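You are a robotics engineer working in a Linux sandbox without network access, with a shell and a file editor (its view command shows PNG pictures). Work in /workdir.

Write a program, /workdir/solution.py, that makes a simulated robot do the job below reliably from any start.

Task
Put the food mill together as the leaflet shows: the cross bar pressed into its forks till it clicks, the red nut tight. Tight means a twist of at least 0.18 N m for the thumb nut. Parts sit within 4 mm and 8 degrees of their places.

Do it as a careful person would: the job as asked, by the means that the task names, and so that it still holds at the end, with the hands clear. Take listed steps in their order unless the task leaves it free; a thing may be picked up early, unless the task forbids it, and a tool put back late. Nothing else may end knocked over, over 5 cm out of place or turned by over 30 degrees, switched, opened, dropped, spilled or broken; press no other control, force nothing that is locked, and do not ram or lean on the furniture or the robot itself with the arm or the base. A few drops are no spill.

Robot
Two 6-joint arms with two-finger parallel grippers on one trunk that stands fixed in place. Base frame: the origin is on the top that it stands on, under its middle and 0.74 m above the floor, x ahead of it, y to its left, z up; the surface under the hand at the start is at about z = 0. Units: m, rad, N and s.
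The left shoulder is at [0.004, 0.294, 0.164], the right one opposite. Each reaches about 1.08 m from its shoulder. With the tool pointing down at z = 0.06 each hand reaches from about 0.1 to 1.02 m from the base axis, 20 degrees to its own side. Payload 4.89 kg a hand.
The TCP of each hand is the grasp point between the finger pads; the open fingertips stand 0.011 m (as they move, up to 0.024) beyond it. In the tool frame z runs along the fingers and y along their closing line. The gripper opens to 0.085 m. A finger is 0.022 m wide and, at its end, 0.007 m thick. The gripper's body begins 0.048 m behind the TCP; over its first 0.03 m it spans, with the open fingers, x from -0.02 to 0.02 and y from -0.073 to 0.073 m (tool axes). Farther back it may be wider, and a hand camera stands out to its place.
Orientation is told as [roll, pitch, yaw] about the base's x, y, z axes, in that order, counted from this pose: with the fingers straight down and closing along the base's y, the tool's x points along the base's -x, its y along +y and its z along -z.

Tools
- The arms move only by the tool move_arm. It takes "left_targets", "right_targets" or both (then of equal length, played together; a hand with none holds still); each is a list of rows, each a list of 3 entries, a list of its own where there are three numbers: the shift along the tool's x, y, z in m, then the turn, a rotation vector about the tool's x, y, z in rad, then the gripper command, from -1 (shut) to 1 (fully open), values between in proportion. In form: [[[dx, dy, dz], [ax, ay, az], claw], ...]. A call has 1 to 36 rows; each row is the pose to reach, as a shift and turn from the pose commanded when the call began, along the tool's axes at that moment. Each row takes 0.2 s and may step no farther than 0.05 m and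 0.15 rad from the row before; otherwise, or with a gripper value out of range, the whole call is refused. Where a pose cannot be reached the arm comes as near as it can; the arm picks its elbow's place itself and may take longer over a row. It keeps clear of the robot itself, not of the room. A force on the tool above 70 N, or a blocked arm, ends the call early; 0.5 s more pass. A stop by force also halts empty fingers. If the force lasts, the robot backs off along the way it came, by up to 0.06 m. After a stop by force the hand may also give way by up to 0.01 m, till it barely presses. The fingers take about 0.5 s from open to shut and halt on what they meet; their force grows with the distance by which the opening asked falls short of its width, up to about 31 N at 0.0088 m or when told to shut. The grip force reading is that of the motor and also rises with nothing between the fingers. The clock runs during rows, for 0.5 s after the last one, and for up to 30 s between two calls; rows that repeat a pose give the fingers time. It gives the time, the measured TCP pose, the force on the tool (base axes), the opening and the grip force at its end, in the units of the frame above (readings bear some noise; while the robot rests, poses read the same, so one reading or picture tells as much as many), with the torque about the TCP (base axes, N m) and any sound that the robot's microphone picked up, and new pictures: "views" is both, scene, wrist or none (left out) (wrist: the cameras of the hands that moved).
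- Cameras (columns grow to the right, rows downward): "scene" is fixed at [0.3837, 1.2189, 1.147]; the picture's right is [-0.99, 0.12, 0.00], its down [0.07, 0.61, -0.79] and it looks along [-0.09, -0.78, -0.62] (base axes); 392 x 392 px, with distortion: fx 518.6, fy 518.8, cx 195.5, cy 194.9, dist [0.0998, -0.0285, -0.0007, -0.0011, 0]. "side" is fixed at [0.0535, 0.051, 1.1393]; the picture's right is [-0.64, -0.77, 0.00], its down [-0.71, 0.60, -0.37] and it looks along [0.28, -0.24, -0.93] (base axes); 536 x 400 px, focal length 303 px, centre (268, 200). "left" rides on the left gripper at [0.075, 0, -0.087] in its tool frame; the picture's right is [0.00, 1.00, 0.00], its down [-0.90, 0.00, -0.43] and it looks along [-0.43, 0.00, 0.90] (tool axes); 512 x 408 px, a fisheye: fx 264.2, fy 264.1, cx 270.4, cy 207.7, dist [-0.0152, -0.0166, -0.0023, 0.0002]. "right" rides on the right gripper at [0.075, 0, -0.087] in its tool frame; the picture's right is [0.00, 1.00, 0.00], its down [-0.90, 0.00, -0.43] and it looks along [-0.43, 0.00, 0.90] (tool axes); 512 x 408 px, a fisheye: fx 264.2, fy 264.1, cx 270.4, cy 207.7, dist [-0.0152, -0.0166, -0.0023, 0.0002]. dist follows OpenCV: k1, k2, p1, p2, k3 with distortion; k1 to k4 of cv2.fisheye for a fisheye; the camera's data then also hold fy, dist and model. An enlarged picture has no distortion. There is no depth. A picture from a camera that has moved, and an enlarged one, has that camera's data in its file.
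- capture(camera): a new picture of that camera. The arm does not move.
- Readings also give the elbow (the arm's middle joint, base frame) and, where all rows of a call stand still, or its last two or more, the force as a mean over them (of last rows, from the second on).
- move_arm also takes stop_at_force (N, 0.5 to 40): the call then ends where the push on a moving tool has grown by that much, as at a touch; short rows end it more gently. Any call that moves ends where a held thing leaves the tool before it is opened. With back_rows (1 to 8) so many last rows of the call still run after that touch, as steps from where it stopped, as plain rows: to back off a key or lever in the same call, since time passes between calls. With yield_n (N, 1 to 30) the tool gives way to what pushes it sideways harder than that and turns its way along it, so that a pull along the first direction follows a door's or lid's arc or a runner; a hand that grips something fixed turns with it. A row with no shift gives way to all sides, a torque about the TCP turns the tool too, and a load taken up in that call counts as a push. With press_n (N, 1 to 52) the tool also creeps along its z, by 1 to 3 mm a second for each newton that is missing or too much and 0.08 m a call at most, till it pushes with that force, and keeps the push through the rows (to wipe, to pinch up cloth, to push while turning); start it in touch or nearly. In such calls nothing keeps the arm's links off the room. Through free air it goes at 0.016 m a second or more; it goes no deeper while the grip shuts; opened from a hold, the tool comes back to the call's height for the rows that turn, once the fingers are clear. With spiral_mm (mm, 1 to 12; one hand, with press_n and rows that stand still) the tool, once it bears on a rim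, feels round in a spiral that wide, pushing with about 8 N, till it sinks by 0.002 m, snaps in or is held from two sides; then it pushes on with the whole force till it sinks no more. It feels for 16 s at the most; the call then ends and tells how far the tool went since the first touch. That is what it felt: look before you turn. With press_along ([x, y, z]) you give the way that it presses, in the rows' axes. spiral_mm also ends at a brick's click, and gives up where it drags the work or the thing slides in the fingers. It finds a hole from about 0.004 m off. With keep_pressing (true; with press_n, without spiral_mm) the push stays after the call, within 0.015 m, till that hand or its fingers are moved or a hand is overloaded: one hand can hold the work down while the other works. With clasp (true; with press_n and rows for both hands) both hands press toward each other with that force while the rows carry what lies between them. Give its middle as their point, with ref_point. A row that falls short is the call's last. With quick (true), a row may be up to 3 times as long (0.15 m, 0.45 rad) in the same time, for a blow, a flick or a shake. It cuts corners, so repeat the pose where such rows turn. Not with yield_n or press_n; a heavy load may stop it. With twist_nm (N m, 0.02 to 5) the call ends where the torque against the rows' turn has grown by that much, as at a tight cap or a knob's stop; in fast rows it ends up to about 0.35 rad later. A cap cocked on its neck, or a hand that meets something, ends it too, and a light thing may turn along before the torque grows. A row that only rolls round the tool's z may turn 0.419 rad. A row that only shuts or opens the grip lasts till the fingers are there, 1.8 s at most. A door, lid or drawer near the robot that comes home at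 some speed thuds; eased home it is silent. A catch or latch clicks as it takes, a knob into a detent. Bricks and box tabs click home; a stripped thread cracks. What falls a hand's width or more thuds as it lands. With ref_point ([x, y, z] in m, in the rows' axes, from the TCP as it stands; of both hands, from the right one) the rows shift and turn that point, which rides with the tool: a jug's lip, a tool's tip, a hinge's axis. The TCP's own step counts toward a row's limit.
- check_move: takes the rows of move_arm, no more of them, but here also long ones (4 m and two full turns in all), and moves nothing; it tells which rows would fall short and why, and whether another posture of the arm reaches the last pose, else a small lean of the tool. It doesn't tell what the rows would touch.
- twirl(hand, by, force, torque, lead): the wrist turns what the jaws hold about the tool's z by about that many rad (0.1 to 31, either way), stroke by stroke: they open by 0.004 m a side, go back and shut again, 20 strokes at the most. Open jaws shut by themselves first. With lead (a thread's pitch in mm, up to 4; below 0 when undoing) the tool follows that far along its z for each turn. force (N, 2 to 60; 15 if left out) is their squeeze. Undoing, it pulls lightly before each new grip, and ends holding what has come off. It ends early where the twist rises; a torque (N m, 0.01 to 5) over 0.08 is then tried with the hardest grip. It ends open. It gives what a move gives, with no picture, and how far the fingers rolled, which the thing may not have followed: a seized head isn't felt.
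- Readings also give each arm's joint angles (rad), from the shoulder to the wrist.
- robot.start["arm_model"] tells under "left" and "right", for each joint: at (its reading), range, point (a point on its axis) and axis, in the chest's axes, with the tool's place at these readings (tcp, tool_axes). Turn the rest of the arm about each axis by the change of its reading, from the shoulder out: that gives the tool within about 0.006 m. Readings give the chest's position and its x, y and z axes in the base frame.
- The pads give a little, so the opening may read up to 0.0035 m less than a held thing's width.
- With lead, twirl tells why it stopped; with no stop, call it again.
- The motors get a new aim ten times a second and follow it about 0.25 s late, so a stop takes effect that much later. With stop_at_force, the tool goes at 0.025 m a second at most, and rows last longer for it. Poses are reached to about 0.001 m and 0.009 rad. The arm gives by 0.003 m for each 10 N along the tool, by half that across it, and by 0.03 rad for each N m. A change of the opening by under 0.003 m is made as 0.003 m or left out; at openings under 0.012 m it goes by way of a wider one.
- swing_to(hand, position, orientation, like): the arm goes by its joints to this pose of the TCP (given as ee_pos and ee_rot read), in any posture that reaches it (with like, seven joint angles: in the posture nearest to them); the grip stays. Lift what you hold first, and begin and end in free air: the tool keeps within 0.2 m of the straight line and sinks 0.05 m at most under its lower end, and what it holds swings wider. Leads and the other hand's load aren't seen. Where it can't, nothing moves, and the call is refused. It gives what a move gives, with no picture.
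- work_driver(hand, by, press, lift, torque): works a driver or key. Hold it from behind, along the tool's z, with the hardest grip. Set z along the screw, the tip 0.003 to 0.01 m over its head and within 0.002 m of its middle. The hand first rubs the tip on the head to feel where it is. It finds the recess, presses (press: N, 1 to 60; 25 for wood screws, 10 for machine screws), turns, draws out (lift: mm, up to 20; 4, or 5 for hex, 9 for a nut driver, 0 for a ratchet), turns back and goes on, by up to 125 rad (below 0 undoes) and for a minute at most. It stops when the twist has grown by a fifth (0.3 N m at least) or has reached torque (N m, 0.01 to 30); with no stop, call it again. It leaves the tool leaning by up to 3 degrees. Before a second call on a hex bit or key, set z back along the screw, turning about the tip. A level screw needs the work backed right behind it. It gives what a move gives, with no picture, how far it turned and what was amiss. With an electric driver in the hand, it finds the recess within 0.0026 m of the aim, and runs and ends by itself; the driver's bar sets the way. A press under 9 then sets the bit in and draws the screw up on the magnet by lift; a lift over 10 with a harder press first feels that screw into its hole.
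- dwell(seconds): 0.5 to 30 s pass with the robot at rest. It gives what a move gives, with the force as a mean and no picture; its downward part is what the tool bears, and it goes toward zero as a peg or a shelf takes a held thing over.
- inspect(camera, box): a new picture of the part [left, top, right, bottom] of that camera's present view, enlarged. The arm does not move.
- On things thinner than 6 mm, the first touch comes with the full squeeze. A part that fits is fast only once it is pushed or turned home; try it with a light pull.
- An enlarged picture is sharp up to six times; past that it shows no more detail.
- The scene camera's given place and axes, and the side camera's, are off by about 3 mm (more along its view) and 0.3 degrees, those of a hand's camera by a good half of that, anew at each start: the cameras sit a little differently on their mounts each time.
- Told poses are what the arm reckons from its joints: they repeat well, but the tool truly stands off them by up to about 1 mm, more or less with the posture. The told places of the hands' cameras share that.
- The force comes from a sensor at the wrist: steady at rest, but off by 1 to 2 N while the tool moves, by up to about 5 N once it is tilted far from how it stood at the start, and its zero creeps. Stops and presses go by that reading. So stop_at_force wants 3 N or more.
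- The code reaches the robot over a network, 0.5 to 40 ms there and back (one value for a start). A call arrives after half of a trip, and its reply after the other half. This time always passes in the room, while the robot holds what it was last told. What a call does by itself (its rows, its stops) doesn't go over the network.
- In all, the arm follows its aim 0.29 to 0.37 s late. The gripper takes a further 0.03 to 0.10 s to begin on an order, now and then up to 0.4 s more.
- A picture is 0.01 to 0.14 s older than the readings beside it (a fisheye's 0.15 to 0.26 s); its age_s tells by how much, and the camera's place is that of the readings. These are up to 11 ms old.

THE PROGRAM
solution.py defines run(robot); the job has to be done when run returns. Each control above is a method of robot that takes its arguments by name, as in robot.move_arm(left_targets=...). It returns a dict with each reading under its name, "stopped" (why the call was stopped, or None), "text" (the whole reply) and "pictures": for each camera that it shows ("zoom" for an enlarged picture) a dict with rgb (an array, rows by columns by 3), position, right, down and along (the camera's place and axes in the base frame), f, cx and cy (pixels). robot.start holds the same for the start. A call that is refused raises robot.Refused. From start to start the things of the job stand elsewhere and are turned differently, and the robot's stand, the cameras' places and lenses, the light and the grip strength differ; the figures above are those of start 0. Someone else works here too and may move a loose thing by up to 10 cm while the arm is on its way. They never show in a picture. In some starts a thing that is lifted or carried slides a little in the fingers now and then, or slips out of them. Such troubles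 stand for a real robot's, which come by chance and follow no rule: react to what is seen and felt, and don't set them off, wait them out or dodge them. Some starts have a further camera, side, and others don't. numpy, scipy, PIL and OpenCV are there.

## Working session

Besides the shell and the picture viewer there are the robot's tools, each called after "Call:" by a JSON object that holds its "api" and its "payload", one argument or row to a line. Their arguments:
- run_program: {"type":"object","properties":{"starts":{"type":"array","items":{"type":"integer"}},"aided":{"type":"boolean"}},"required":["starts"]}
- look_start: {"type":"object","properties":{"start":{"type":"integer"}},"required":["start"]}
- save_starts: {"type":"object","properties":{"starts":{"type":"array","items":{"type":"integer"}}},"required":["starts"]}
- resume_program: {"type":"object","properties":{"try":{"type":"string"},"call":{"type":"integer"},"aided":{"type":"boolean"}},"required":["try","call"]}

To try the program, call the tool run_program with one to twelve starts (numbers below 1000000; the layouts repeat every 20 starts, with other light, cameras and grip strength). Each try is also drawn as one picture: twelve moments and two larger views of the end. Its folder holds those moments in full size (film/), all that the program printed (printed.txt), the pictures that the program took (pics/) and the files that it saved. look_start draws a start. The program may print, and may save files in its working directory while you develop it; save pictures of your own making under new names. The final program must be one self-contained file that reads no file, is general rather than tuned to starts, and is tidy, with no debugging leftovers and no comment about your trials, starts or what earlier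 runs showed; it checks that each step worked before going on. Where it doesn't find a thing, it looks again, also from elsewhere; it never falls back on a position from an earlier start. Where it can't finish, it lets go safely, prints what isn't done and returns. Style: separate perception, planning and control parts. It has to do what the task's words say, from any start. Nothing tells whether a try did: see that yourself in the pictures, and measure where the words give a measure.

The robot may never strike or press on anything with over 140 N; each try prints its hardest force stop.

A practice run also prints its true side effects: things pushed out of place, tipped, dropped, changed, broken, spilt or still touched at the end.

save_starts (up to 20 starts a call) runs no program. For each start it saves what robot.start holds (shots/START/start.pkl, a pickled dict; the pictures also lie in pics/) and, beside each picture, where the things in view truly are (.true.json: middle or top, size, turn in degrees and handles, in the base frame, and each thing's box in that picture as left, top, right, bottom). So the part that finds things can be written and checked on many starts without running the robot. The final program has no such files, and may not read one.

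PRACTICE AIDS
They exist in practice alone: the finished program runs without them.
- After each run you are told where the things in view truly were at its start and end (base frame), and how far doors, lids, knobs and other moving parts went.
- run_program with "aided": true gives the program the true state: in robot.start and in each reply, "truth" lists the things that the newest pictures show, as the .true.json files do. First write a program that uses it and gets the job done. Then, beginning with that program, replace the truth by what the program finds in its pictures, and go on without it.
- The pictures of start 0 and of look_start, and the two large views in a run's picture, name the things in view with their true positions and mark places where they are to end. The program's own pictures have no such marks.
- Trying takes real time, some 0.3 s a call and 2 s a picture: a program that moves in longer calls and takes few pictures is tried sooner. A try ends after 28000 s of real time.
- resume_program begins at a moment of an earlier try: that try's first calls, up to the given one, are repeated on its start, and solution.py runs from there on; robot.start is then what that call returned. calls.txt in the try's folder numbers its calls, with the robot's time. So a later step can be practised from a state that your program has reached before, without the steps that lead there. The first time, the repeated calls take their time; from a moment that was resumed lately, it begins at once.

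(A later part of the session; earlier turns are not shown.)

```bash
cd /workdir; cat src/c1_view.py src/c2_find.py
```

```text
# =============================================================================
# Perception
# =============================================================================

class View:
    """A hand camera's picture, with the camera's pose and the pose of the hand that bore it."""

    def __init__(self, picture, hand, opening, mount, links):
        self.rgb = picture["rgb"]
        self.focal = np.array([picture["f"], picture.get("fy", picture["f"])])
        self.middle = np.array([picture["cx"], picture["cy"]])
        self.fisheye = picture["dist"] if picture.get("model") == "fisheye" else None
        left, _, right = np.linalg.svd(np.c_[picture["right"], picture["down"], picture["along"]])
        self.told = pose(picture["position"])
        self.told[:3, :3] = left @ right
        self.hand, self.fingers, self.mount, self.links = hand, hand_shape(round(opening * 1000)), mount, links

    def camera(self, mount=None):
        """The camera's pose, corrected by the mount's error (a pose in the tool frame)."""
        return self.hand @ (self.mount if mount is None else mount) @ inverse(self.hand) @ self.told

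    @property
    def eye(self):
        return self.camera()[:3, 3]

    def bent(self, angle):
        return angle * np.polyval([*self.fisheye[::-1], 1], angle ** 2)

    def pixels(self, local):
        """Where points of the camera's frame show."""
        if self.fisheye is None:
            scale = 1 / np.maximum(local[..., 2], 1e-3)
        else:
            across = np.hypot(local[..., 0], local[..., 1]) + 1e-9
            scale = self.bent(np.minimum(np.arctan2(across, local[..., 2]), 1.4)) / across
        return local[..., :2] * scale[..., None] * self.focal + self.middle

    def project(self, points):
        return self.pixels(apply(inverse(self.camera()), points))

    def holds(self, pixels, margin=4):
        """Which pixels lie in the lit part of the picture."""
        inside = ((pixels >= margin) & (pixels < np.array(self.rgb.shape[1::-1]) - margin)).all(-1)
        return inside if self.fisheye is None else inside & (np.linalg.norm(pixels - self.middle, axis=-1) < 258)

    def robot_hides(self, points, margin=0.0):
        return robot_hides(self.eye, points, [(self.fingers, self.hand)], self.links, margin)

    def pixel_size(self, point):
        return np.linalg.norm(point - self.eye) / self.focal[0]

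    def tone(self):
        return cv2.GaussianBlur(np.sqrt(self.rgb.astype(np.float32) / 255), (0, 0), 0.9)

    def edges(self):
        """For each pixel the edge's doubled angle as a vector, near unit length on a clear edge."""
        gx, gy = (cv2.Sobel(self.tone, cv2.CV_32F, k, 1 - k, scale=1 / 8) for k in (1, 0))
        doubled = np.dstack([(gx * gx - gy * gy).sum(2), (2 * gx * gy).sum(2)])
        size = np.linalg.norm(doubled, axis=2, keepdims=True)
        return doubled / (size + max(4 * self.grain, 0.02) ** 2)

    def grain(self):
        return float(np.median(np.linalg.norm(np.diff(self.tone, axis=1), axis=2)))


def sample(image, pixels):
    flat = pixels.reshape(-1, pixels.shape[-2], 2).astype(np.float32)
    return cv2.remap(image, flat, None, cv2.INTER_LINEAR).reshape(pixels.shape[:-1] + image.shape[2:])


def hidden(eye, points, things, skin=0.0002):
    """Which points are hidden by any of the things, given as (shape, pose)."""
    out = np.zeros(len(points), bool)
    for shape, T in things:
        out |= shape.hides(apply(inverse(T), eye), apply(inverse(T), points), skin)
    return out


def robot_hides(eye, points, hand, links, margin):
    out = hidden(eye, points, hand, -margin)
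    for a, b, radius in links:
        out[~out] = segment_gap(eye, points[~out], a, b) < radius + 4 * margin
    return out


class Outline:
    """Those edge points of a posed shape that one view can show."""

    def __init__(self, view, shape, T, blockers):
        self.view = view
        self.scale = view.pixel_size(apply(T, shape.centre))
        points, along = shape.edge_points(apply(inverse(T), view.eye), min(3 * self.scale, 0.001))
        world = apply(T, points)
        shown = view.holds(view.project(world)) & ~view.robot_hides(world) & ~hidden(view.eye, world, blockers)
        if shape.shadowed:
            shown &= world[:, 2] > apply(T, shape.points)[:, 2].min() + 0.001
        pick = np.flatnonzero(shown)[::max(1, shown.sum() // 300)]
        self.points, self.along = points[pick], along[pick]

    def trace(self, relative):
        """The points' pixels and the edges' normals, for poses of the shape in the camera's frame."""
        rotation = np.swapaxes(relative[..., :3, :3], -1, -2)
        local = self.points @ rotation + relative[..., None, :3, 3]
        pixels = self.view.pixels(local)
        return pixels, unit(self.view.pixels(local + 1e-4 * self.along @ rotation) - pixels)[..., ::-1] * (1, -1)

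    def agreement(self, relative, edges):
        pixels, normals = self.trace(relative)
        found = sample(edges, pixels)
        nx, ny = normals[..., 0], normals[..., 1]
        return found[..., 0] * (nx * nx - ny * ny) + found[..., 1] * 2 * nx * ny

    def match(self, relative, reach):
        """The picture's edges near the points, within reach pixels: places, normals, weights."""
        pixels, normals = self.trace(relative)
        steps = np.arange(-reach - 1, reach + 1.1, 0.5)
        line = pixels[:, None] + steps[:, None] * normals[:, None]
        profile = sum(sample(self.view.tone, line + k * normals[:, None, ::-1] * (1, -1)) for k in (-1.5, 0, 1.5)) / 3
        slope = np.linalg.norm(profile[:, 2:] - profile[:, :-2], axis=2)
        low, peak, high = slope[:, :-2], slope[:, 1:-1], slope[:, 2:]
        clear = peak ** 2 / (peak ** 2 + max(4 * self.view.grain, 0.02) ** 2) * (peak >= low) * (peak >= high)
        rows, best = np.arange(len(pixels)), (clear * np.exp(-(steps[2:-2] / reach) ** 2)).argmax(1)
        a, b, c = low[rows, best], peak[rows, best], high[rows, best]
        offset = steps[2:-2][best] + 0.25 * (a - c) / np.minimum(a - 2 * b + c, -1e-9) * (clear[rows, best] > 0)
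        return pixels + offset[:, None] * normals, normals, clear[rows, best]


@dataclass
class Fit:
    pose: np.ndarray
    support: float
    count: int


def twists(rows):
    """Poses from rows of shift and rotation vector."""
    T = np.tile(np.eye(4), (len(rows), 1, 1))
    T[:, :3, :3], T[:, :3, 3] = Rotation.from_rotvec(rows[:, 3:]).as_matrix(), rows[:, :3]
    return T


def outlines_of(shape, T, views, blockers):
    found = [Outline(view, shape, T, blockers) for view in views]
    return [outline for outline in found if len(outline.points) >= 8]


def search(outlines, placed, extent):
    """The parameters (in units of their spread) that lay the outlines best on the pictures' edges."""
    random = np.random.default_rng(0)
    cloud = random.normal(size=(1200, 6))
    cloud[0] = 0
    for width in 0.5 ** np.arange(2, 7):
        poses, score = placed(cloud), -0.004 * (cloud ** 2).sum(1)
        for outline in outlines:
            blur = float(np.clip(width * extent / outline.scale, 1, 12))
            edges = cv2.GaussianBlur(outline.view.edges, (0, 0), blur) * np.hypot(1, blur / 1.5)
            agreement = outline.agreement(inverse(outline.view.camera()) @ poses, edges)
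            score += agreement.clip(-0.2, 1).mean(1) / len(outlines)
        best = cloud[np.argsort(-score)[:25]]
        cloud = np.vstack([best, np.repeat(best, 14, 0) + width * random.normal(size=(350, 6))])
    return best[0]


def settle(outlines, relative, x, reaches):
    """Draw the outlines onto the nearest edges; relative(view, rows) poses the shape in a camera's frame."""
    for reach in reaches:
        matches = [outline.match(relative(outline.view, x[None])[0], reach) for outline in outlines]
        for _ in range(2):
            stiffness, pull = np.eye(len(x)), -x
            for outline, (places, normals, weights) in zip(outlines, matches):
                pixels, _ = outline.trace(relative(outline.view, np.vstack([x, x + 1e-3 * np.eye(len(x))])))
                miss = ((pixels - places) * normals).sum(2)
                slopes = (miss[1:] - miss[0]) / 1e-3
                weights = 0.2 * weights ** 2 / (1 + (2.5 * miss[0] / reach) ** 2) ** 2
                stiffness += (slopes * weights) @ slopes.T
                pull -= (slopes * weights) @ miss[0]
            x = x + np.linalg.solve(stiffness, pull)
    return x


def fit(shape, guess, views, spread, blockers=(), frame=None):
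    """The shape's pose near a guess. The spread (shift, turn) counts in the frame, by default the guess."""
    frame, spread, blockers = guess if frame is None else frame, np.array(spread), list(blockers)

    def placed(rows):
        return frame @ twists(rows * spread) @ inverse(frame) @ guess

    def relative(view, rows):
        return inverse(view.camera()) @ placed(rows)

    x = np.zeros(6)
    outlines = outlines_of(shape, guess, views, blockers)
    if outlines:
        x = search(outlines, placed, spread[:3].max() + 0.5 * shape.radius * spread[3:].max())
    for reaches in ((4, 3), (3, 2, 2)):
        x = settle(outlines_of(shape, placed(x[None])[0], views, blockers), relative, x, reaches)
    return judge(shape, placed(x[None])[0], views, blockers)


def judge(shape, T, views, blockers):
    """How much of the posed shape's outline the pictures bear out."""
    votes = [o.agreement(inverse(o.view.camera()) @ T, o.view.edges) for o in outlines_of(shape, T, views, blockers)]
    votes = np.concatenate(votes + [[]])
    return Fit(T, float((votes > 0.35).sum() / max(len(votes), 1)), len(votes))


def calibrate(shape, guess, views):
    """The mount's error of the camera that took these views of one thing, and that thing's pose."""
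    spread = np.array([0.005, 0.005, 0.0007, 0.001, 0.001, 0.03, 0.002, 0.002, 0.002, 0.003, 0.003, 0.003])
    lens = pose(CAMERA_PLACE)

    def mounts(rows):
        return lens @ twists(rows[:, 6:] * spread[6:]) @ inverse(lens)

    def placed(rows):
        return guess @ twists(rows[:, :6] * spread[:6])

    def relative(view, rows):
        return np.linalg.inv(view.camera(mounts(rows))) @ placed(rows)

    x = settle(outlines_of(shape, guess, views, []), relative, np.zeros(12), (8, 6, 5, 4, 3, 3, 2, 2, 2))
    return mounts(x[None])[0], placed(x[None])[0]


CELL, GRID_START, GRID_SIZE = 0.003, np.array([-0.15, -1.0]), (400, 660)
BARE, METAL, RED, WOOD, FILLED = range(5)


def ramp(values, low, high):
    return np.clip((values - low) / (high - low), 0, 1)


class ColourView:
    """What each pixel of a wide view shows (bare table, metal, red, wood), and which pixels count."""

    def __init__(self, view):
        self.view, self.eye = view, view.eye
        logs = np.log(cv2.GaussianBlur(view.rgb.astype(np.float32), (0, 0), 0.7) + 6)
        pixels = np.stack(np.meshgrid(*(np.arange(0.5, n, 2) for n in view.rgb.shape[1::-1])), -1)
        self.size, pixels = pixels.shape[:2], pixels.reshape(-1, 2)
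        flat = (pixels - view.middle) / view.focal
        bent, angles = np.linalg.norm(flat, axis=1) + 1e-9, np.linspace(0, 1.4, 100)
        angle = np.interp(bent, view.bent(angles), angles)
        rays = np.c_[flat * (np.sin(angle) / bent)[:, None], np.cos(angle)] @ view.camera()[:3, :3].T
        self.ground = self.eye + rays * (self.eye[2] / np.maximum(-rays[:, 2], 0.05))[:, None]
        self.open = view.holds(pixels) & (rays[:, 2] < -0.3)
        self.open[self.open] = ~view.robot_hides(self.ground[self.open], 0.002)
        hues = np.dstack([logs[..., 0] - logs[..., 1], logs[..., 0] - logs[..., 2]])
        samples = hues[::2, ::2].reshape(-1, 2)[self.open]
        hues -= np.median(samples[samples[:, 1] < np.percentile(samples[:, 1], 10) + 0.15], 0)
        filled, red = ramp(hues[..., 1], 0.17, 0.33), ramp(hues[..., 0], 0.65, 0.95)
        wood = ramp(hues[..., 1], 0.8, 1.1) * (1 - red)
        self.colours = np.dstack([1 - filled, filled * (1 - red), red, wood]).astype(np.float32)

    def cover(self, things, margin):
        self.open[self.open] &= ~hidden(self.eye, self.ground[self.open], things, -margin)

    def at(self, points):
        """The colours at points in space, and how much this view counts there."""
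        pixels = self.view.project(points)
        shown = sample(self.open.reshape(self.size).astype(np.float32), pixels / 2 - 0.25) > 0.99
        offset = points - self.eye
        return sample(self.colours, pixels), shown * offset[..., 2] ** 2 / (offset ** 2).sum(-1) ** 2


def patch(xs, ys, z, step=0.008):
    return corners(*(np.linspace(a, b, int((b - a) / step) + 1 + (b > a)) for a, b in (xs, ys)), [z])


def fan(radii, degrees, z):
    """Points on opposite sectors."""
    return np.array([(s * r * np.cos(a), s * r * np.sin(a), z) for r in radii for a in rad(degrees) for s in (1, -1)])


def border(half_x, half_y, step, centre=(0, 0, 0)):
    sides = [patch((x, x), (-half_y, half_y), 0, step) for x in (-half_x, half_x)]
    return np.vstack(sides + [patch((-half_x, half_x), (y, y), 0, step) for y in (-half_y, half_y)]) + centre


# For each thing: the turns to try, and the colours that groups of its points must show. The first group leads.
PATTERNS = {
    "bowl": (range(0, 360, 3), [(RED, patch((-0.004, 0.004), (0.127, 0.195), 0.11)), (METAL, ring(0.094, 0.11, 24)),
                                (METAL, ring(0.057, 0.045, 16)), (BARE, ring(0.125, 0.11, 24)),
                                (BARE, border(0.02, 0.05, 0.02, (0, 0.165, 0.11)))]),
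    "leaflet": (range(0, 360, 4), [(FILLED, patch((-0.2, 0.2), (-0.088, -0.05), 0, 0.04)),
                                   (FILLED, patch((-0.2, 0.2), (0, 0), 0.2, 0.04)),
                                   (BARE, patch((-0.2, 0.2), (-0.107, -0.107), 0, 0.03)),
                                   (BARE, corners((-0.222, 0.222), (-0.09, -0.07), [0]))]),
    "stand": (range(0, 90, 6), [(WOOD, patch((-0.034, 0.034), (-0.034, 0.034), 0.015, 0.02)),
                                (BARE, border(0.05, 0.05, 0.02))]),
    "crank": (range(0, 360, 5), [(RED, ring(0.005, 0.03, 6, KNOB[:2])), (METAL, ring(0.008, 0.015, 8)),
                                 (METAL, patch((-0.002, 0.002), (0.016, 0.05), 0)),
                                 (BARE, border(0.02, 0.057, 0.015, (0, 0.036, 0)))]),
    "bar": (range(0, 180, 2), [(METAL, patch((-0.097, 0.097), (-0.004, 0.004), 0.015, 0.012)),
                               (BARE, corners(np.linspace(-0.1, 0.1, 9), (-0.018, 0.018), [0])),
                               (BARE, corners((-0.112, 0.112), (-0.004, 0.004), [0.015]))]),
    "disc": ([0], [(METAL, lathe([(0.02, 0), (0.04, 0)], 16)), (METAL, ring(0.055, 0)), (BARE, ring(0.068, 0))]),
    "paddle": (range(0, 180, 6), [(METAL, fan((0.025, 0.037, 0.048), np.arange(12, 110, 12), 0.015)),
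                                  (BARE, fan((0.035, 0.05), (137, 150, 163), 0.015)), (BARE, ring(0.066, 0.015))]),
    "nut": ([0], [(RED, ring(0.007, 0.015, 10)), (BARE, ring(0.021, 0.015, 16))]),
}


class Overview:
    """Wide views laid over each other on level grids, to find things by their colours."""

    def __init__(self, views):
        self.views, self.layers = views, {}
        self.cells = np.moveaxis(np.indices(GRID_SIZE), 0, -1) * CELL + GRID_START

    def cover(self, things):
        for view in self.views:
            view.cover(things, 0.003)
        self.layers = {}

    def layer(self, z):
        """The share of each colour in each cell at that height, times whether it was seen; and that."""
        if z not in self.layers:
            seen = [view.at(np.dstack([self.cells, np.full(GRID_SIZE, z)])) for view in self.views]
            colours, weights = np.array([c for c, _ in seen]), np.array([w for _, w in seen], np.float32)
            weights /= weights.sum(0) + 1e-9
            mean = (colours * weights[..., None]).sum(0)
            bare = (colours[..., BARE] * ramp(weights, 0.05, 0.15)).max(0)
            known = weights.sum(0)
            self.layers[z] = np.dstack([bare, mean[..., 1:], known - bare, known]).astype(np.float32)
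        return self.layers[z]

    def table(self):
        """The corners of the table top."""
        bare = cv2.morphologyEx((self.layer(0)[..., BARE] > 0.5).astype(np.uint8), cv2.MORPH_OPEN, np.ones((7, 7)))
        top = max(cv2.findContours(bare, cv2.RETR_EXTERNAL, cv2.CHAIN_APPROX_SIMPLE)[0], key=cv2.contourArea)
        return cv2.boxPoints(cv2.minAreaRect(top))[:, ::-1] * CELL + GRID_START

    def scores(self, groups, places, rotation):
        score = np.ones(len(places))
        for colour, points in groups:
            alive = score > 0.15
            if alive.any():
                at = (places[alive, None] + (points @ rotation.T)[:, :2] - GRID_START) / CELL
                found = sample(self.layer(points[0, 2])[..., [colour, -1]], at[..., ::-1]).mean(1)
                score[alive] *= (found[:, 0] + 0.05) / (found[:, 1] + 0.1) * (found[:, 1] + 0.05) ** 0.15
        return score

    def candidates(self, name, allowed, count=3):
        """The likeliest poses of a thing, each with its score; allowed(places) says where it may lie."""
        degrees, groups = PATTERNS[name]
        colour, points = groups[0]
        lead = self.cells[self.layer(points[0, 2])[..., colour] > 0.4]
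        lead = lead[allowed(lead)]
        lead = lead[::1 + len(lead) // 4000]
        rows = [np.zeros((0, 4))]
        for yaw in rad(degrees) if len(lead) else ():
            rotation = turn(Z, yaw)[:3, :3]
            places = lead - (rotation @ points[len(points) // 2])[:2]
            rows.append(np.c_[places, np.full(len(places), yaw), self.scores(groups, places, rotation)])
        rows, found = np.vstack(rows), []
        while len(found) < count and len(rows) and rows[:, 3].max() > 0.15:
            x, y, yaw, score = rows[rows[:, 3].argmax()]
            found.append((score, pose((x, y, 0), yaw * Z)))
            rows = rows[np.hypot(rows[:, 0] - x, rows[:, 1] - y) > 0.03]
        return found
```

```bash
cd /workdir; cat src/c3_scene.py src/d1_kinematics.py src/d2_room.py
```

```text
SEEN_WELL, SEEN = 0.55, 0.4
LYING_FLAT, LYING_LOOSE = (0.003, 0.003, 0.001, 0.004, 0.004, 0.06), (0.005, 0.005, 0.008, 0.1, 0.1, 0.12)
AS_GRIPPED, SLID = (0.001, 0.001, 0.0002, 0.005, 0.02, 0.02), (0.004, 0.001, 0.004, 0.02, 0.1, 0.03)


def likelier(expected, other):
    """The expected fit, unless the pictures clearly favour the other."""
    return other if other.support > expected.support + 0.08 else expected


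class Scene:
    """Where the things are. Those that sit in the bowl move with it."""

    def __init__(self):
        self.things, self.fitted = {}, []
        self.table, self.walls = None, np.zeros((0, 4))

    def shapes(self, *left_out):
        return [(SHAPES[name], T) for name, T in self.things.items() if name not in left_out]

    def put(self, name, T):
        if name == "bowl" and name in self.things:
            change = T @ inverse(self.things[name])
            self.things |= {part: change @ self.things[part] for part in self.fitted}
        self.things[name] = T

    def on_table(self, places):
        edges = np.roll(self.table, -1, 0) - self.table
        inward = unit(edges[:, ::-1] * (1, -1))
        inward *= np.sign(((self.table.mean(0) - self.table) * inward).sum(1))[:, None]
        return np.c_[inward, np.zeros(4), -(inward * self.table).sum(1)] if places is None else \
            (((places[:, None] - self.table) * inward).sum(2) > 0.008).all(1)

    def map_table(self, overview):
        """Find the table's edges; each is taken for a wall unless the floor shows beyond it."""
        self.table = overview.table()
        walls = []
        for a, b, plane in zip(self.table, np.roll(self.table, -1, 0), self.on_table(None)):
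            beyond = np.linspace(a, b, 40) - 0.04 * plane[:2]
            found = sample(overview.layer(0), (beyond[:, ::-1] - GRID_START[::-1]) / CELL).mean(0)
            if found[RED] + found[WOOD] < 0.5 * found[-1] and plane[0] < 0.7:
                walls.append(plane)
        self.walls = np.reshape(walls, (-1, 4))

    def lying(self, name, guess, views):
        """The pose of a loose thing near a guess: flat on the table, unless the pictures say otherwise."""
        blockers = self.shapes(name)
        flat = fit(SHAPES[name], upright(guess), views, LYING_FLAT, blockers)
        if name == "bowl" or (flat.support > 0.8 and name != "paddle"):
            return flat
        return likelier(flat, fit(SHAPES[name], guess, views, LYING_LOOSE, blockers))

    def find(self, name, overview, near=None):
        """Look for a thing on the table, or only within reach of a place. Tells whether it was found."""
        def allowed(places):
            return self.on_table(places) & (near is None or np.linalg.norm(places - near[:2, 3], axis=1) < 0.3)

        best = None
        for score, guess in overview.candidates(name, allowed):
            found = Fit(guess, score, 0) if name == "leaflet" else self.lying(name, guess, [v.view for v in overview.views])
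            if found.support > SEEN and (best is None or score * found.support > best[0]):
                best = score * found.support, found.pose
        if best is None or best[0] < PATTERN_FLOOR.get(name, 0.36):
            return False
        self.put(name, best[1])
        return True

    def find_all(self, names, views, near=None):
        """Look for these things in wide views; returns those that are still missing."""
        overview = Overview([ColourView(view) for view in views])
        if self.table is None:
            self.map_table(overview)
        overview.cover(self.shapes(*names, *self.fitted * ("bowl" in names)))
        missing = []
        for name in (name for name in PATTERNS if name in names):
            if self.find(name, overview, near):
                overview.cover([(SHAPES[name], self.things[name])])
            else:
                missing.append(name)
        return missing

    def track(self, name, views):
        """Measure a loose thing anew where it was; if it isn't there, look round it. Tells whether it was found."""
        found = self.lying(name, self.things[name], views)
        if found.support > SEEN_WELL:
            self.put(name, found.pose)
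            return True
        if self.find_all([name], views[:1], self.things[name]):
            return False
        self.put(name, self.lying(name, self.things[name], views).pose)
        return True

    def strays(self, view, *left_out):
        """The loose things that should show well in this view but are no longer near it."""
        lost = []
        for name in [name for name in self.things if name not in (*left_out, *self.fitted, "leaflet")]:
            points = apply(self.things[name], SHAPES[name].cloud)
            shown = view.holds(view.project(points), 20) & ~view.robot_hides(points, 0.002)
            shown &= ~hidden(view.eye, points, self.shapes(name, *self.fitted))
            if shown.mean() > 0.7 and np.linalg.norm(points.mean(0) - view.eye) < 0.4:
                if self.lying(name, self.things[name], [view]).support < SEEN and not self.track(name, [view]):
                    lost.append(name)
        return lost

    def measure_bowl(self, views, extra=()):
        found = fit(SHAPES["bowl"], self.things["bowl"], views, (0.003, 0.003, 0.0005, 0.002, 0.002, 0.03),
                    self.shapes("bowl") + list(extra))
        if found.support > SEEN:
            self.put("bowl", found.pose)
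        return found.support > SEEN

    def measure_fitted(self, name, views, spreads, extra=()):
        """Measure a part in the bowl anew, the narrowest spread first. Tells whether the pictures bear it out."""
        blockers = self.shapes(name) + list(extra)
        found = functools.reduce(likelier, (fit(SHAPES[name], self.things[name], views, s, blockers) for s in spreads))
        if found.support > SEEN:
            self.things[name] = found.pose
        return found.support > SEEN

    def in_hand(self, name, views, grip):
        """The tool's pose in the frame of the part that it holds, or None where the part doesn't show."""
        hand = views[0].hand
        spin = np.r_[np.zeros(5), 0.12 * (name == "nut")]
        found = likelier(*(fit(SHAPES[name], hand @ inverse(grip), views, spread + spin, frame=hand @ rise(0.015))
                           for spread in (AS_GRIPPED, SLID)))
        return inverse(found.pose) @ hand if found.support > SEEN else None


PATTERN_FLOOR = {"bowl": 0.15, "stand": 0.15}

# =============================================================================
# Planning
# =============================================================================

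SHOULDER = np.array([0.06, 0.42, 0.164])
UPPER_ARM, FOREARM, WRIST_LINK, HAND_LENGTH = 0.425, 0.392, 0.1, 0.242
UPPER_OFFSET, FORE_OFFSET, WRIST_OFFSET = 0.138, 0.007, 0.134
JOINT_RANGE = np.array([[-2.9, 2.9], [-1.6, 1.9], [0.3, 2.75], [-1.1, 4.7], [0.3, 2.84], [-3.0, 3.0]])
MAST = [(0 * Z, 0.07 * Z, 0.047), (0.097 * Z - 0.1 * X, 0.097 * Z + 0.055 * X, 0.035), (0.1 * Z, 1.1 * Z - 0.17 * X, 0.02)]
FLANGES = [(SHOULDER * (1, sign, 0), SHOULDER * (1, sign, 0.2), 0.085) for sign in SIDES.values()]
MIRROR = {"left": np.eye(4), "right": np.diag([1.0, -1, 1, 1])}


def solve_joints(side, T, slack=0.0):
    """Joint angles (elbow up) that put the TCP at T, or None."""
    T = MIRROR[side] @ T @ MIRROR[side]
    tool_x, tool_z = T[:3, 0], T[:3, 2]
    wrist = T[:3, 3] - HAND_LENGTH * tool_z - SHOULDER
    distance = np.hypot(wrist[0], wrist[1])
    if distance < WRIST_OFFSET + 0.02:
        return None
    pan = wrap(-np.arctan2(wrist[1], wrist[0]) - np.arcsin(WRIST_OFFSET / distance))
    ahead, inward = np.array([np.cos(pan), -np.sin(pan), 0]), np.array([-np.sin(pan), -np.cos(pan), 0])
    pitch = np.arctan2(tool_z @ ahead, tool_z[2]) % (2 * np.pi) - np.pi / 2
    link = np.sin(pitch) * ahead + np.cos(pitch) * Z
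    goal = wrist - WRIST_LINK * link
    out, up = goal @ ahead, goal[2]
    cosine = (out ** 2 + up ** 2 - UPPER_ARM ** 2 - FOREARM ** 2) / (2 * UPPER_ARM * FOREARM)
    if abs(cosine) > 1:
        return None
    elbow = np.arccos(cosine)
    lift = np.arctan2(out, up) - np.arctan2(FOREARM * np.sin(elbow), UPPER_ARM + FOREARM * cosine)
    q = np.array([pan, lift, elbow, lift + elbow - pitch + np.pi / 2, np.arccos(np.clip(tool_z @ inward, -1, 1)),
                  np.arctan2(tool_x @ np.cross(tool_z, link), -tool_x @ link)])
    return q if np.all(q >= JOINT_RANGE[:, 0] - slack) and np.all(q <= JOINT_RANGE[:, 1] + slack) else None


def skeleton(side, q):
    """For rows of joint angles: the TCP poses and the links as (start, end, radius)."""
    pan, lift, elbow, bend, swing, roll = np.atleast_2d(q).T[:, :, None]
    ahead, inward = np.cos(pan) * X - np.sin(pan) * Y, -np.sin(pan) * X - np.cos(pan) * Y

    def pointing(angle):
        return np.sin(angle) * ahead + np.cos(angle) * Z

    base = SHOULDER + 0 * ahead
    knee = base + UPPER_ARM * pointing(lift)
    cuff = knee + FOREARM * pointing(lift + elbow) + FORE_OFFSET * inward
    pitch = lift + elbow - bend + np.pi / 2
    link = pointing(pitch)
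    hinge = cuff + (WRIST_OFFSET - FORE_OFFSET) * inward
    wrist = hinge + WRIST_LINK * link
    tool_z = np.sin(swing) * pointing(pitch + np.pi / 2) + np.cos(swing) * inward
    tool_x = -link * np.cos(roll) + np.sin(roll) * np.cross(tool_z, link)
    T = np.tile(np.eye(4), (len(base), 1, 1))
    T[:, :3] = np.stack([tool_x, np.cross(tool_z, tool_x), tool_z, wrist + HAND_LENGTH * tool_z], -1)
    links = [(base - 0.1 * Z, base + 0.02 * Z, 0.06),
             (base + 0.04 * inward, base + 0.158 * inward, 0.06),
             (base + UPPER_OFFSET * inward, knee + UPPER_OFFSET * inward, 0.05),
             (knee + 0.02 * inward, knee + 0.15 * inward, 0.058),
             (knee + FORE_OFFSET * inward, cuff, 0.04),
             (cuff - 0.02 * inward, hinge, 0.04),
             (hinge - 0.015 * link, wrist + 0.01 * link, 0.04),
             (wrist - 0.02 * tool_z, wrist + 0.14 * tool_z, 0.042)]
    flip = np.diag(MIRROR[side])[:3]
    return MIRROR[side] @ T @ MIRROR[side], [(a * flip, b * flip, r) for a, b, r in links]


SELF_MARGIN, FREE_MARGIN = 0.038, 0.03
ROW_SHIFT, ROW_TURN = 0.035, 0.11


def other(side):
    return "right" if side == "left" else "left"


def arm_links(side, joints, opening):
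    """One posture's capsules (start, end, radius): the links from the base out, then the hand."""
    T, links = skeleton(side, joints)
    reach = opening / 2 + 0.007
    hand = [((-0.04, 0, -0.099), (0.075, 0, -0.097), 0.028), ((0, -0.054, -0.075), (0, 0.054, -0.075), 0.024)]
    hand += [((0, s * (reach + 0.012), -0.04), (0, s * reach, tip_reach(opening) - 0.01), 0.016) for s in (1, -1)]
    return [(a[0], b[0], r) for a, b, r in links] + [(apply(T[0], a), apply(T[0], b), r) for a, b, r in hand]


def capsule_gaps(spheres, capsules):
    """For each posture, the least gap between its spheres (x, y, z, radius) and the capsules."""
    start, end, radius = (np.stack(np.broadcast_arrays(*column), axis) for column, axis in zip(zip(*capsules), (-2, -2, -1)))
    axis = (end - start)[..., None, :, :]
    offset = spheres[:, :, None, :3] - start[..., None, :, :]
    offset -= axis * ((offset * axis).sum(-1) / (axis * axis).sum(-1)).clip(0, 1)[..., None]
    return (np.sqrt((offset * offset).sum(-1)) - radius - spheres[:, :, None, 3]).min((1, 2))


@dataclass
class Room:
    """What an arm has to keep clear of."""
    things: dict
    walls: np.ndarray
    joints: dict
    openings: dict

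    def without(self, *names):
        return replace(self, things={name: T for name, T in self.things.items() if name not in names})

    def including(self, **things):
        return replace(self, things=self.things | things)

    def posed(self, side, joints, opening):
        return replace(self, joints=self.joints | {side: joints}, openings=self.openings | {side: opening})

    def shapes(self):
        return [(SHAPES[name], T) for name, T in self.things.items()]

    def links(self, side):
        """The capsules of the robot that may block this hand's camera."""
        own, others = (arm_links(s, self.joints[s], self.openings[s]) for s in (side, other(side)))
        return own[:6] + others + MAST + FLANGES

    def thing_gaps(self, spheres):
        flat = spheres.reshape(-1, 4)
        gaps = (flat[:, :3] @ self.walls[:, :3].T + self.walls[:, 3]).min(1, initial=1.0) - flat[:, 3]
        for shape, T in self.shapes():
            local = apply(inverse(T), flat[:, :3])
            near = np.linalg.norm(local - shape.centre, axis=1) < shape.radius + flat[:, 3] + 2 * FREE_MARGIN
            gaps[near] = np.minimum(gaps[near], shape.gap(local[near]) - flat[near, 3])
        return gaps.reshape(spheres.shape[:2]).min(1)

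    def gaps(self, side, joints, opening, load=None):
        """For each posture three gaps: to the robot (beyond its margin), to things and walls, to the table."""
        T, links = skeleton(side, joints)

        def riding(balls):
            centres = balls[:, :3] @ np.swapaxes(T[:, :3, :3], 1, 2) + T[:, None, :3, 3]
            return np.dstack([centres, np.broadcast_to(balls[:, 3], centres.shape[:2])])

        def beads(a, b, radius):
            count = 2 + int(np.linalg.norm(b[0] - a[0]) / 0.045)
            return np.dstack([np.linspace(a, b, count, axis=1), np.full((len(a), count), radius)])

        hand = np.hstack([riding(hand_spheres(opening))] + [beads(*link) for link in links[6:]])
        whole = np.hstack([hand] + [beads(*link) for link in links[2:6]])
        rest = MAST + arm_links(other(side), self.joints[other(side)], self.openings[other(side)])
        robot = np.minimum(capsule_gaps(hand, links[:3]), capsule_gaps(whole, rest)) - SELF_MARGIN
        things = np.ones(len(T))
        if load is not None:
            carried = riding(np.c_[load, np.zeros(len(load))])
            things = np.minimum(capsule_gaps(carried, links[:5]), capsule_gaps(carried, rest))
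            hand, whole = np.hstack([hand, carried]), np.hstack([whole, carried])
        return np.c_[robot, np.minimum(things, self.thing_gaps(whole)), (hand[..., 2] - hand[..., 3]).min(1)]

    def least_gaps(self, side, poses, opening, load=None):
        """The least gaps along the straight ways between the poses; negative where the arm can't go."""
        steps = poses[:1] + [T for A, B in zip(poses, poses[1:]) for T in between(A, B, 0.025, 0.2)]
        joints = [solve_joints(side, T) for T in steps]
        if any(q is None for q in joints) or np.abs(np.diff(joints, axis=0)).max(initial=0) > 0.8:
            return -np.ones(3)
        return self.gaps(side, np.array(joints), opening, load).min(0)

    def route(self, side, goal, load=None):
        """Tool poses on a free way to the goal, with as much room as can be had.

        An empty hand keeps high. A load stays low where it can, so that it wouldn't fall far.
        """
        opening, ends = self.openings[side], [self.joints[side], solve_joints(side, goal)]
        if ends[1] is None:
            raise Trouble("a pose is out of reach")
        end_poses = skeleton(side, ends)[0]
        end_gaps = self.gaps(side, np.array(ends), opening, load) - 0.001

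        def clear(joints, margin):
            height = 0.16 if load is None and margin == FREE_MARGIN else FREE_MARGIN
            away = np.linalg.norm(skeleton(side, joints)[0][:, None, :3, 3] - end_poses[:, :3, 3], axis=2)
            eased = (end_gaps + away[..., None] * (0.02, 5 * margin, 3 * height)).min(1)
            return (self.gaps(side, joints, opening, load) >= np.minimum((0.001, margin, height), eased)).all(1)

        def free(a, b, margin):
            joints = np.linspace(a, b, 3 + int(np.abs(b - a) @ (30, 30, 25, 12, 12, 6)))
            return all(clear(joints[k::3], margin).all() for k in (1, 0, 2))

        for margin, count in ((FREE_MARGIN, 15), (0.02, 40), (0.012, 60), (0.005, 80)):
            stations = way_stations(side, ends, count)
            stations = np.vstack([ends, stations[clear(stations, margin)]])
            tolls = 1 + 40 * (load is not None) * np.maximum(self.gaps(side, stations, opening, load)[:, 2] - 0.04, 0)
            stops = shortest_way(stations, tolls, functools.partial(free, margin=margin))
            if stops is not None:
                return [T for a, b in zip(stops, stops[1:]) for T in joint_line(side, a, b)]
        raise Trouble("no free way for the arm")


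def way_stations(side, end_joints, count):
    """Postures to go by: over, behind and about both ends, between them, and spread over the table."""
    random = np.random.default_rng(count)
    line = skeleton(side, np.linspace(*end_joints, 9))[0]
    ends = line[[0, -1]]
    poses = [rise(up) @ T @ rise(-back) for T in ends for up in (0, 0.05, 0.12, 0.22) for back in (0, 0.08) if up or back]
    poses += [rise(ends[:, 2, 3].min() + up - T[2, 3]) @ T for T in line[1:-1] for up in (0.012, 0.05, 0.1, 0.16)]
    for T, size in itertools.product(ends, np.linspace(0.2, 1, count)):
        shift, spin = random.uniform((-0.16, -0.16, 0), (0.16, 0.16, 0.25)), random.normal(0, (0.15, 0.15, 0.6))
        poses.append(pose(size * shift) @ T @ pose(rotvec=size ** 2 * spin))
    for _ in range(count):
        poses.append(tool_pose(random.uniform((0.15, -0.6, 0.25), (0.5, 0.6, 0.45)), random.uniform(-2.5, 2.5)))
    return np.array([q for q in (solve_joints(side, T) for T in poses) if q is not None])


def shortest_way(postures, tolls, free, tries=600):
    """The cheapest chain of free moves from the first posture to the second, checking moves only as needed."""
    lengths = np.linalg.norm((postures[:, None] - postures) * (1, 1, 1, 0.4, 0.4, 0.15), axis=2) + 0.02
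    lengths *= tolls[:, None] + tolls
    checked = set()
    for _ in range(tries):
        before = dijkstra(lengths, indices=0, return_predecessors=True)[1]
        if before[1] < 0:
            break
        chain = [1]
        while chain[0]:
            chain.insert(0, before[chain[0]])
        for a, b in zip(chain, chain[1:]):
            if (a, b) not in checked and not free(postures[a], postures[b]):
                lengths[a, b] = lengths[b, a] = np.inf
                break
            checked.add((a, b))
        else:
            return postures[chain]
    return None


def joint_line(side, a, b):
    """Tool poses, each one row apart, on the straight way between two postures."""
    poses = skeleton(side, np.linspace(a, b, 40))[0]
    longest = max(max(distance(A, B) / ROW_SHIFT, angle_between(A, B) / ROW_TURN) for A, B in zip(poses, poses[1:]))
    return list(skeleton(side, np.linspace(a, b, 2 + int(39 * longest))[1:])[0])
```

```bash
cd /workdir; cat src/d3_plans.py src/e_control.py
```

```text
@dataclass(frozen=True)
class Pinch:
    """A place on a part where the fingers can take it."""
    tips: tuple             # where the fingertips are, in the part's frame
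    width: float
    yaws: tuple             # of the tool on the part, in degrees
    cost: float = 0.0
    precise: bool = True    # firm enough to fit the part; else only to move it


@dataclass(frozen=True)
class Part:
    pinches: tuple
    symmetry: float         # it fits again after this turn, in degrees
    seat: float             # height of its underside when in place
    entry: float            # height of its underside before it meets anything


ALL_ROUND = tuple(range(0, 360, 15))
PARTS = {
    "disc": Part((Pinch((0, 0, 0.006), 0.01, ALL_ROUND),), 15, 0.044, 0.135),
    "paddle": Part((Pinch((0, 0, 0.056), 0.012, ALL_ROUND),), 15, 0.047, 0.135),
    "bar": Part(tuple(Pinch((x, 0, 0.0025), 0.02, (0, 180), 12 * abs(x), abs(x) < 0.04)
                      for x in (0, -0.03, 0.03, -0.06, 0.06, -0.088, 0.088)), 180, 0.118, 0.164),
    "crank": Part((Pinch((0, 0, 0.003), 0.022, (90, 270)), Pinch((0, 0, 0.007), 0.022, (0, 180), 0.3),
                   Pinch((0, KNOB[1], 0.016), 0.0234, ALL_ROUND, 0.5, False)), 90, 0.131, 0.164),
    "nut": Part((Pinch((0, 0, 0.0035), 0.026, ALL_ROUND[1::2]),), 15, 0.151, 0.164),
}
SIDE_ROOM, LOOK_BACK, LIFT = 0.007, 0.08, 0.025
FITTING_TILTS, MOVING_TILTS = (0, 12, -12, 25), (0, 12, -12, 25, -25, 35, -35, 45, 55)
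REST_POSTURES = [np.array([pan, lift, 1.55 - lift, 1.55, np.pi / 2, 0])
                 for pan, lift in ((0, -0.15), (-0.8, -0.15), (-1.5, -0.15), (-0.45, -0.4), (0.7, -0.15))]


@dataclass
class Grip:
    """The tool's pose in a part's frame, and the width between the fingers."""
    pose: np.ndarray
    width: float

    @property
    def wide(self):
        return self.width + 2 * SIDE_ROOM


@dataclass
class Transfer:
    """Which arm takes a part with which grip while the other one rests, and whether it can fit it so."""
    side: str
    rest: np.ndarray
    grip: Grip
    direct: bool


def grip_at(pinch, yaw, tilt):
    """Whatever the tilt, the pads' lowest corner stays at the height of the tips."""
    middle = pinch.tips + Z * (0.008 * np.cos(tilt) + 0.011 * abs(np.sin(tilt)))
    return Grip(tool_pose(middle, yaw, tilt) @ rise(0.008 - tip_reach(pinch.width)), pinch.width)


def rooms_with_idle_arm(room, side):
    """The room for this arm, with the other one in each of its free rest postures."""
    idle, clear = other(side), room.posed(side, REST_POSTURES[0], FULLY_OPEN)
    return [room.posed(idle, q, FULLY_OPEN) for q in REST_POSTURES if (clear.gaps(idle, q, FULLY_OPEN) > (0, 0.02, 0)).all()]


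def strain(side, T, gaps):
    """What speaks against a pose: little room, joints near their ends, a stretched arm."""
    q = solve_joints(side, T)
    slack = np.minimum(q - JOINT_RANGE[:, 0], JOINT_RANGE[:, 1] - q).min()
    return np.maximum(np.array([0.02, 0.025, 0.45, 1.2]) - (gaps[0], gaps[1], slack, q[2]), 0) @ (25, 60, 1, 0.5)


def lift_way(hold):
    return [hold, rise(LIFT) @ hold]


def pick_strain(room, side, name, T, grip):
    """The strain of taking the part, which lies at T, with this grip; infinite if that can't be done."""
    hold, around = T @ grip.pose, room.without(name)
    gaps = around.least_gaps(side, [hold @ rise(-LOOK_BACK), *lift_way(hold)], grip.wide)
    if (gaps < (0, 0.003, 0)).any():
        return np.inf
    if replace(room, things={name: T}).least_gaps(side, [hold, hold @ rise(-0.05)], grip.wide)[1] < 0:
        return np.inf
    return strain(side, hold, gaps)


def placings(room, side, name, seat, grip, origin):
    """(cost, the part's final pose) for each way of bringing it from a tool pose to its seat, the best first."""
    part, found = PARTS[name], []
    around = room.without(name, "disc", "paddle", "bar")
    for yaw in rad(np.arange(0, 360, part.symmetry)):
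        T = seat @ turn(Z, yaw)
        hold = T @ grip.pose
        gaps = around.least_gaps(side, [rise(part.entry - part.seat + 0.04) @ hold, hold, hold @ rise(-0.06)], grip.wide)
        if (gaps > (0, 0.004, 0)).all():
            travel = np.abs(solve_joints(side, hold) - solve_joints(side, origin, 0.2)).max()
            found.append((strain(side, hold, gaps) + 0.15 * travel, T))
    return sorted(found, key=lambda option: option[0])


def plan_transfer(room, name, seat, failed):
    """The best way to take a part: straight to its seat, or else to a free spot. Failed holds count against."""
    T, best, least = room.things[name], None, np.inf
    rooms = [(side, 0.15 * rank, work) for side in SIDES for rank, work in enumerate(rooms_with_idle_arm(room, side))]
    for direct, tilts in ((True, FITTING_TILTS), (False, MOVING_TILTS)):
        for tilt, pinch, (side, rank_cost, work) in itertools.product(rad(tilts), PARTS[name].pinches, rooms):
            base = 1.5 * (not direct) + (1.5 if direct else 0.5) * abs(tilt) + pinch.cost + rank_cost
            if base >= least or (direct and not pinch.precise):
                continue
            grips = [grip_at(pinch, yaw, tilt) for yaw in rad(pinch.yaws)]
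            costs = [base + pick_strain(work, side, name, T, grip)
                     + 0.6 * sum(s == side and angle_between(T @ grip.pose, F) < 0.4 for s, F in failed) for grip in grips]
            cost, grip = min(costs), grips[np.argmin(costs)]
            if direct and cost < least:
                cost += 0.5 * min((s for s, _ in placings(work, side, name, seat, grip, T @ grip.pose)), default=np.inf)
            if cost < least:
                best, least = Transfer(side, work.joints[other(side)], grip, direct), cost
    if best is None:
        raise Trouble(f"no hand can get at the {name}")
    return best


def plan_set_down(room, side, name, grip):
    """A pose on the bare table where this arm can leave the held part, handy for either hand to take."""
    around, options = room.without(name), []
    here = skeleton(side, room.joints[side])[0][0]
    for spot in corners(np.arange(0.22, 0.62, 0.04), np.arange(-0.6, 0.61, 0.05), [0]):
        reach = np.linalg.norm((spot - SHOULDER * (1, SIDES[side], 0)))
        if not 0.3 < reach < 0.7:
            continue
        for yaw in rad(range(0, 360, 30)):
            T = pose(spot, yaw * Z)
            free = around.thing_gaps(np.c_[apply(T, SHAPES[name].cloud), 0 * SHAPES[name].cloud[:, 0]][None])[0]
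            if free > 0.02:
                options.append((20 * max(0.06 - free, 0) + abs(reach - 0.42) + 0.5 * distance(T, here), T))
    best, least = None, np.inf
    usual = PARTS[name].pinches[0]
    upright_grips = [grip_at(usual, yaw, 0) for yaw in rad(usual.yaws[::1 + len(usual.yaws) // 5])]
    for cost, T in sorted(options, key=lambda option: option[0]):
        if cost < least:
            cost += pick_strain(around, side, name, T, grip)
        if cost < least:
            cost += min(pick_strain(around, side, name, T, again) for again in upright_grips)
        if cost < least:
            best, least = T, cost
    if best is None:
        raise Trouble(f"no free spot for the {name}")
    return best


def camera_eye(hand):
    return apply(hand, CAMERA_PLACE)


def plan_hover(room, side, name, T, grip, key_points):
    """A tool pose near the way in from which the camera sees the key points past the held part."""
    over, best, most = rise(PARTS[name].entry - T[2, 3]) @ T @ grip.pose, None, -np.inf
    load = apply(inverse(grip.pose), SHAPES[name].cloud)
    for offset in corners((0, -0.02, 0.02, 0.04, 0.07), (0, -0.02, 0.02, -0.04, 0.04), (0.015, 0.035)):
        hand = pose(unit(over[:3, 0] * (-1, -1, 0)) * offset[0] + unit(over[:3, 1] * (1, 1, 0)) * offset[1] + Z * offset[2]) @ over
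        blockers = [(hand_shape(round(grip.width * 1000)), hand), (SHAPES[name], hand @ inverse(grip.pose))]
        merit = (~hidden(camera_eye(hand), key_points, blockers, -0.003)).mean() - 3 * np.linalg.norm(offset)
        if merit > most and (room.least_gaps(side, [hand, over], grip.width, load) > 0).all():
            best, most = hand, merit
    if best is None:
        raise Trouble(f"no room to hold the {name} over the bowl")
    return best


def plan_lookouts(room, side, point, count, height):
    """Tool poses over a point, turned as differently as can be, from which the camera sees it."""
    options = []
    for yaw in rad(np.arange(0, 360, 15)):
        T = tool_pose(point + Z * height, yaw) @ pose(-0.025 * X)
        if (room.least_gaps(side, [T], FULLY_OPEN) > (0.003, 0.02, 0)).all():
            q = solve_joints(side, T)
            if not robot_hides(camera_eye(T), point + ring(0.04, 0, 6), [], room.posed(side, q, FULLY_OPEN).links(side), 0).any():
                options.append((q[5], T))
    options.sort(key=lambda option: option[0])
    options = [option for option in options if abs(option[0]) < 2.3] or options
    if not options:
        return []
    picks = np.unique(np.linspace(0, len(options) - 1, count + 2 * (count == 1)).round().astype(int))
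    picks = picks[len(picks) // 2:][:1] if count == 1 else picks
    return [options[k][1] for k in picks]


def plan_upright_work(room, poses, opening):
    """(arm, the other one's rest posture, tool pose): the best of these poses to come down on from above."""
    best, least = None, np.inf
    for side in SIDES:
        for rank, work in enumerate(rooms_with_idle_arm(room, side)):
            for T in poses:
                gaps = work.least_gaps(side, [T @ rise(-LOOK_BACK), T], opening)
                cost = strain(side, T, gaps) + 0.15 * rank if (gaps > 0).all() else np.inf
                cost += 0.3 * distance(skeleton(side, room.joints[side])[0][0], T)
                if cost < least:
                    best, least = (side, work.joints[other(side)], T), cost
    if best is None:
        raise Trouble("no hand can get over the bowl")
    return best


def stop_pose(axis, azimuth, tilt):
    """Shut fingers, pointing at the shaft, in the way of the crank's knob."""
    return tool_pose(axis * (1, 1, 0) + 0.08 * ring(1, 0, 1, phase=azimuth)[0] + 0.16 * Z, azimuth, tilt)


def plan_tightening(room):
    """(turning arm, its grip's pose, the azimuth and tilt of the other hand that keeps the crank from turning)."""
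    nut, best, least = room.things["nut"], None, np.inf
    grips = [upright(nut, nut[2, 3]) @ grip_at(PARTS["nut"].pinches[0], yaw, 0).pose for yaw in rad(ALL_ROUND[1::2])]
    towards_handle = yaw_of(room.things["bowl"]) + rad(77)
    for side, tilt, turn_by in itertools.product(SIDES, rad((80, 70, 60)), rad(np.arange(-180, 180, 10))):
        holder, azimuth = other(side), towards_handle + turn_by
        stop = stop_pose(nut[:3, 3], azimuth, tilt)
        gaps = room.posed(side, REST_POSTURES[0], FULLY_OPEN).least_gaps(holder, [stop @ rise(-0.07), stop], 0)
        if (gaps < (0, 0.006, 0.02)).any():
            continue
        cost = strain(holder, stop, gaps) + 0.15 * abs(turn_by) + (rad(80) - tilt)
        joints = [(q, T) for q, T in ((solve_joints(side, T), T) for T in grips) if q is not None]
        if cost >= least or len(joints) < 9:
            continue
        work = room.without("nut", "paddle").posed(holder, solve_joints(holder, stop), 0)
        gaps = work.gaps(side, np.array([q for q, _ in joints]), 0.04)
        cost += 40 * max(-gaps[:, 0].min(), 0)
        if (gaps.min(0) > (-0.02, 0.003, 0)).all() and cost < least:
            start = max(range(len(joints)), key=lambda k: min(gaps[k, 0], 0.02) - 0.002 * abs(joints[k][0][5]))
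            best, least = (side, inverse(nut) @ joints[start][1], azimuth, tilt), cost
    if best is None:
        raise Trouble("no way to hold the crank while the nut is turned")
    return best


# =============================================================================
# Control
# =============================================================================

class Arms:
    """The robot's arms, grippers and hand cameras."""

    def __init__(self, robot):
        self.robot, self.reading = robot, dict(robot.start)
        self.claws = dict.fromkeys(SIDES, 1.0)
        self.mounts = {side: np.eye(4) for side in SIDES}
        self.sounds = []

    def tool(self, side):
        roll, tilt, yaw = self.reading[f"{side}_ee_rot"]
        return tool_pose(self.reading[f"{side}_ee_pos"], yaw, tilt, roll)

    def joints(self, side):
        return np.array(self.reading[f"{side}_joint angles"])[[0, 1, 3, 4, 5, 6]]

    def opening(self, side):
        return self.reading[f"{side}_opening"]

    def holds_something(self, side):
        return self.claws[side] == -1 and self.opening(side) > 0.003

    def call(self, control, **arguments):
        try:
            reply = getattr(self.robot, control)(**arguments)
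        except self.robot.Refused as refusal:
            raise Trouble(f"{control} was refused: {refusal}") from None
        self.reading |= reply
        self.sounds += re.findall(r"\w+", " ".join(re.findall(r"^heard: (.*)$", reply["text"], re.MULTILINE)))
        return reply

    def play(self, side, steps, **options):
        """Run rows, given as poses in the present tool frame. Returns why the call was stopped, if it was."""
        rows = [[T[:3, 3].tolist(), rotvec_of(T).tolist(), self.claws[side]] for T in steps]
        return self.call("move_arm", **{f"{side}_targets": rows}, **options)["stopped"]

    def follow(self, side, poses):
        """Go through free air. A stretch that ends short, as it does after a push, is taken up once more."""
        again = False
        while poses:
            stretch, here = poses[:20], inverse(self.tool(side))
            stopped = self.play(side, [here @ T for T in stretch + stretch[-1:] * 2])
            if self.claws[side] == -1 and "left the tool" in (stopped or ""):
                raise Trouble(f"something slipped out of the {side} hand")
            if not stopped and distance(self.tool(side), stretch[-1]) < 0.005:
                poses, again = poses[20:], False
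            elif again or (stopped and "left the tool" not in stopped):
                raise Trouble(f"the {side} arm didn't get through: {stopped or 'it fell short'}")
            else:
                near = min(range(len(stretch)), key=lambda k: distance(self.tool(side), stretch[k]))
                poses, again = between(self.tool(side), stretch[near], ROW_SHIFT, ROW_TURN) + poses[near + 1:], True

    def go_straight(self, side, goal):
        self.follow(side, between(self.tool(side), goal, ROW_SHIFT, ROW_TURN))

    def feel(self, side, poses, force=5):
        """Go through the poses until something is touched. Tells whether the way was free."""
        here = inverse(self.tool(side))
        return not self.play(side, [here @ T for T in poses + poses[-1:]], stop_at_force=force)

    def feel_to(self, side, goal, slow=0.01, force=5):
        """The same on a straight line, slowly over its last stretch."""
        start = self.tool(side)
        late = pose(unit(start[:3, 3] - goal[:3, 3]) * min(slow, distance(start, goal))) @ goal
        return self.feel(side, between(start, late) + between(late, goal, 0.002), force)

    def press(self, side, force, **options):
        """Push straight down with this force."""
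        down = (self.tool(side)[:3, :3].T @ -Z).tolist()
        self.play(side, [np.eye(4)] * 12, press_n=force, press_along=down, **options)

    def set_fingers(self, side, opening):
        """Open to this width, or shut with zero. Returns the opening reached."""
        claw = float(np.clip(2 * opening / FULLY_OPEN - 1, -1, 1))
        if claw != self.claws[side]:
            self.claws[side] = claw
            self.play(side, [np.eye(4)] * 3)
        return self.opening(side)

    def screw(self, side, torque, pitch):
        """Turn the held nut on for a while. Tells whether it came up to the torque."""
        reply = self.call("twirl", hand=side, by=20, lead=pitch, torque=torque)
        self.claws[side] = 2 * self.opening(side) / FULLY_OPEN - 1
        return "rose to the torque" in reply["text"]

    def look(self, side, links, spots=()):
        """The hand camera's wide view, then an enlarged one of each spot (point, radius) that lies in it."""
        def view(picture):
            return View(picture, self.tool(side), self.opening(side), self.mounts[side], links)

        views = [view(self.call("capture", camera=side)["pictures"][side])]
        size = np.array(views[0].rgb.shape[1::-1])
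        for point, radius in spots:
            middle, half = views[0].project(point), int(np.clip(radius / views[0].pixel_size(point), 43, 200))
            if views[0].holds(middle):
                corner = np.clip(middle.round() - half, 0, size - 2 * half).astype(int).tolist()
                box = corner + [c + 2 * half for c in corner]
                views.append(view(self.call("inspect", camera=side, box=box)["pictures"]["zoom"]))
        return views
```

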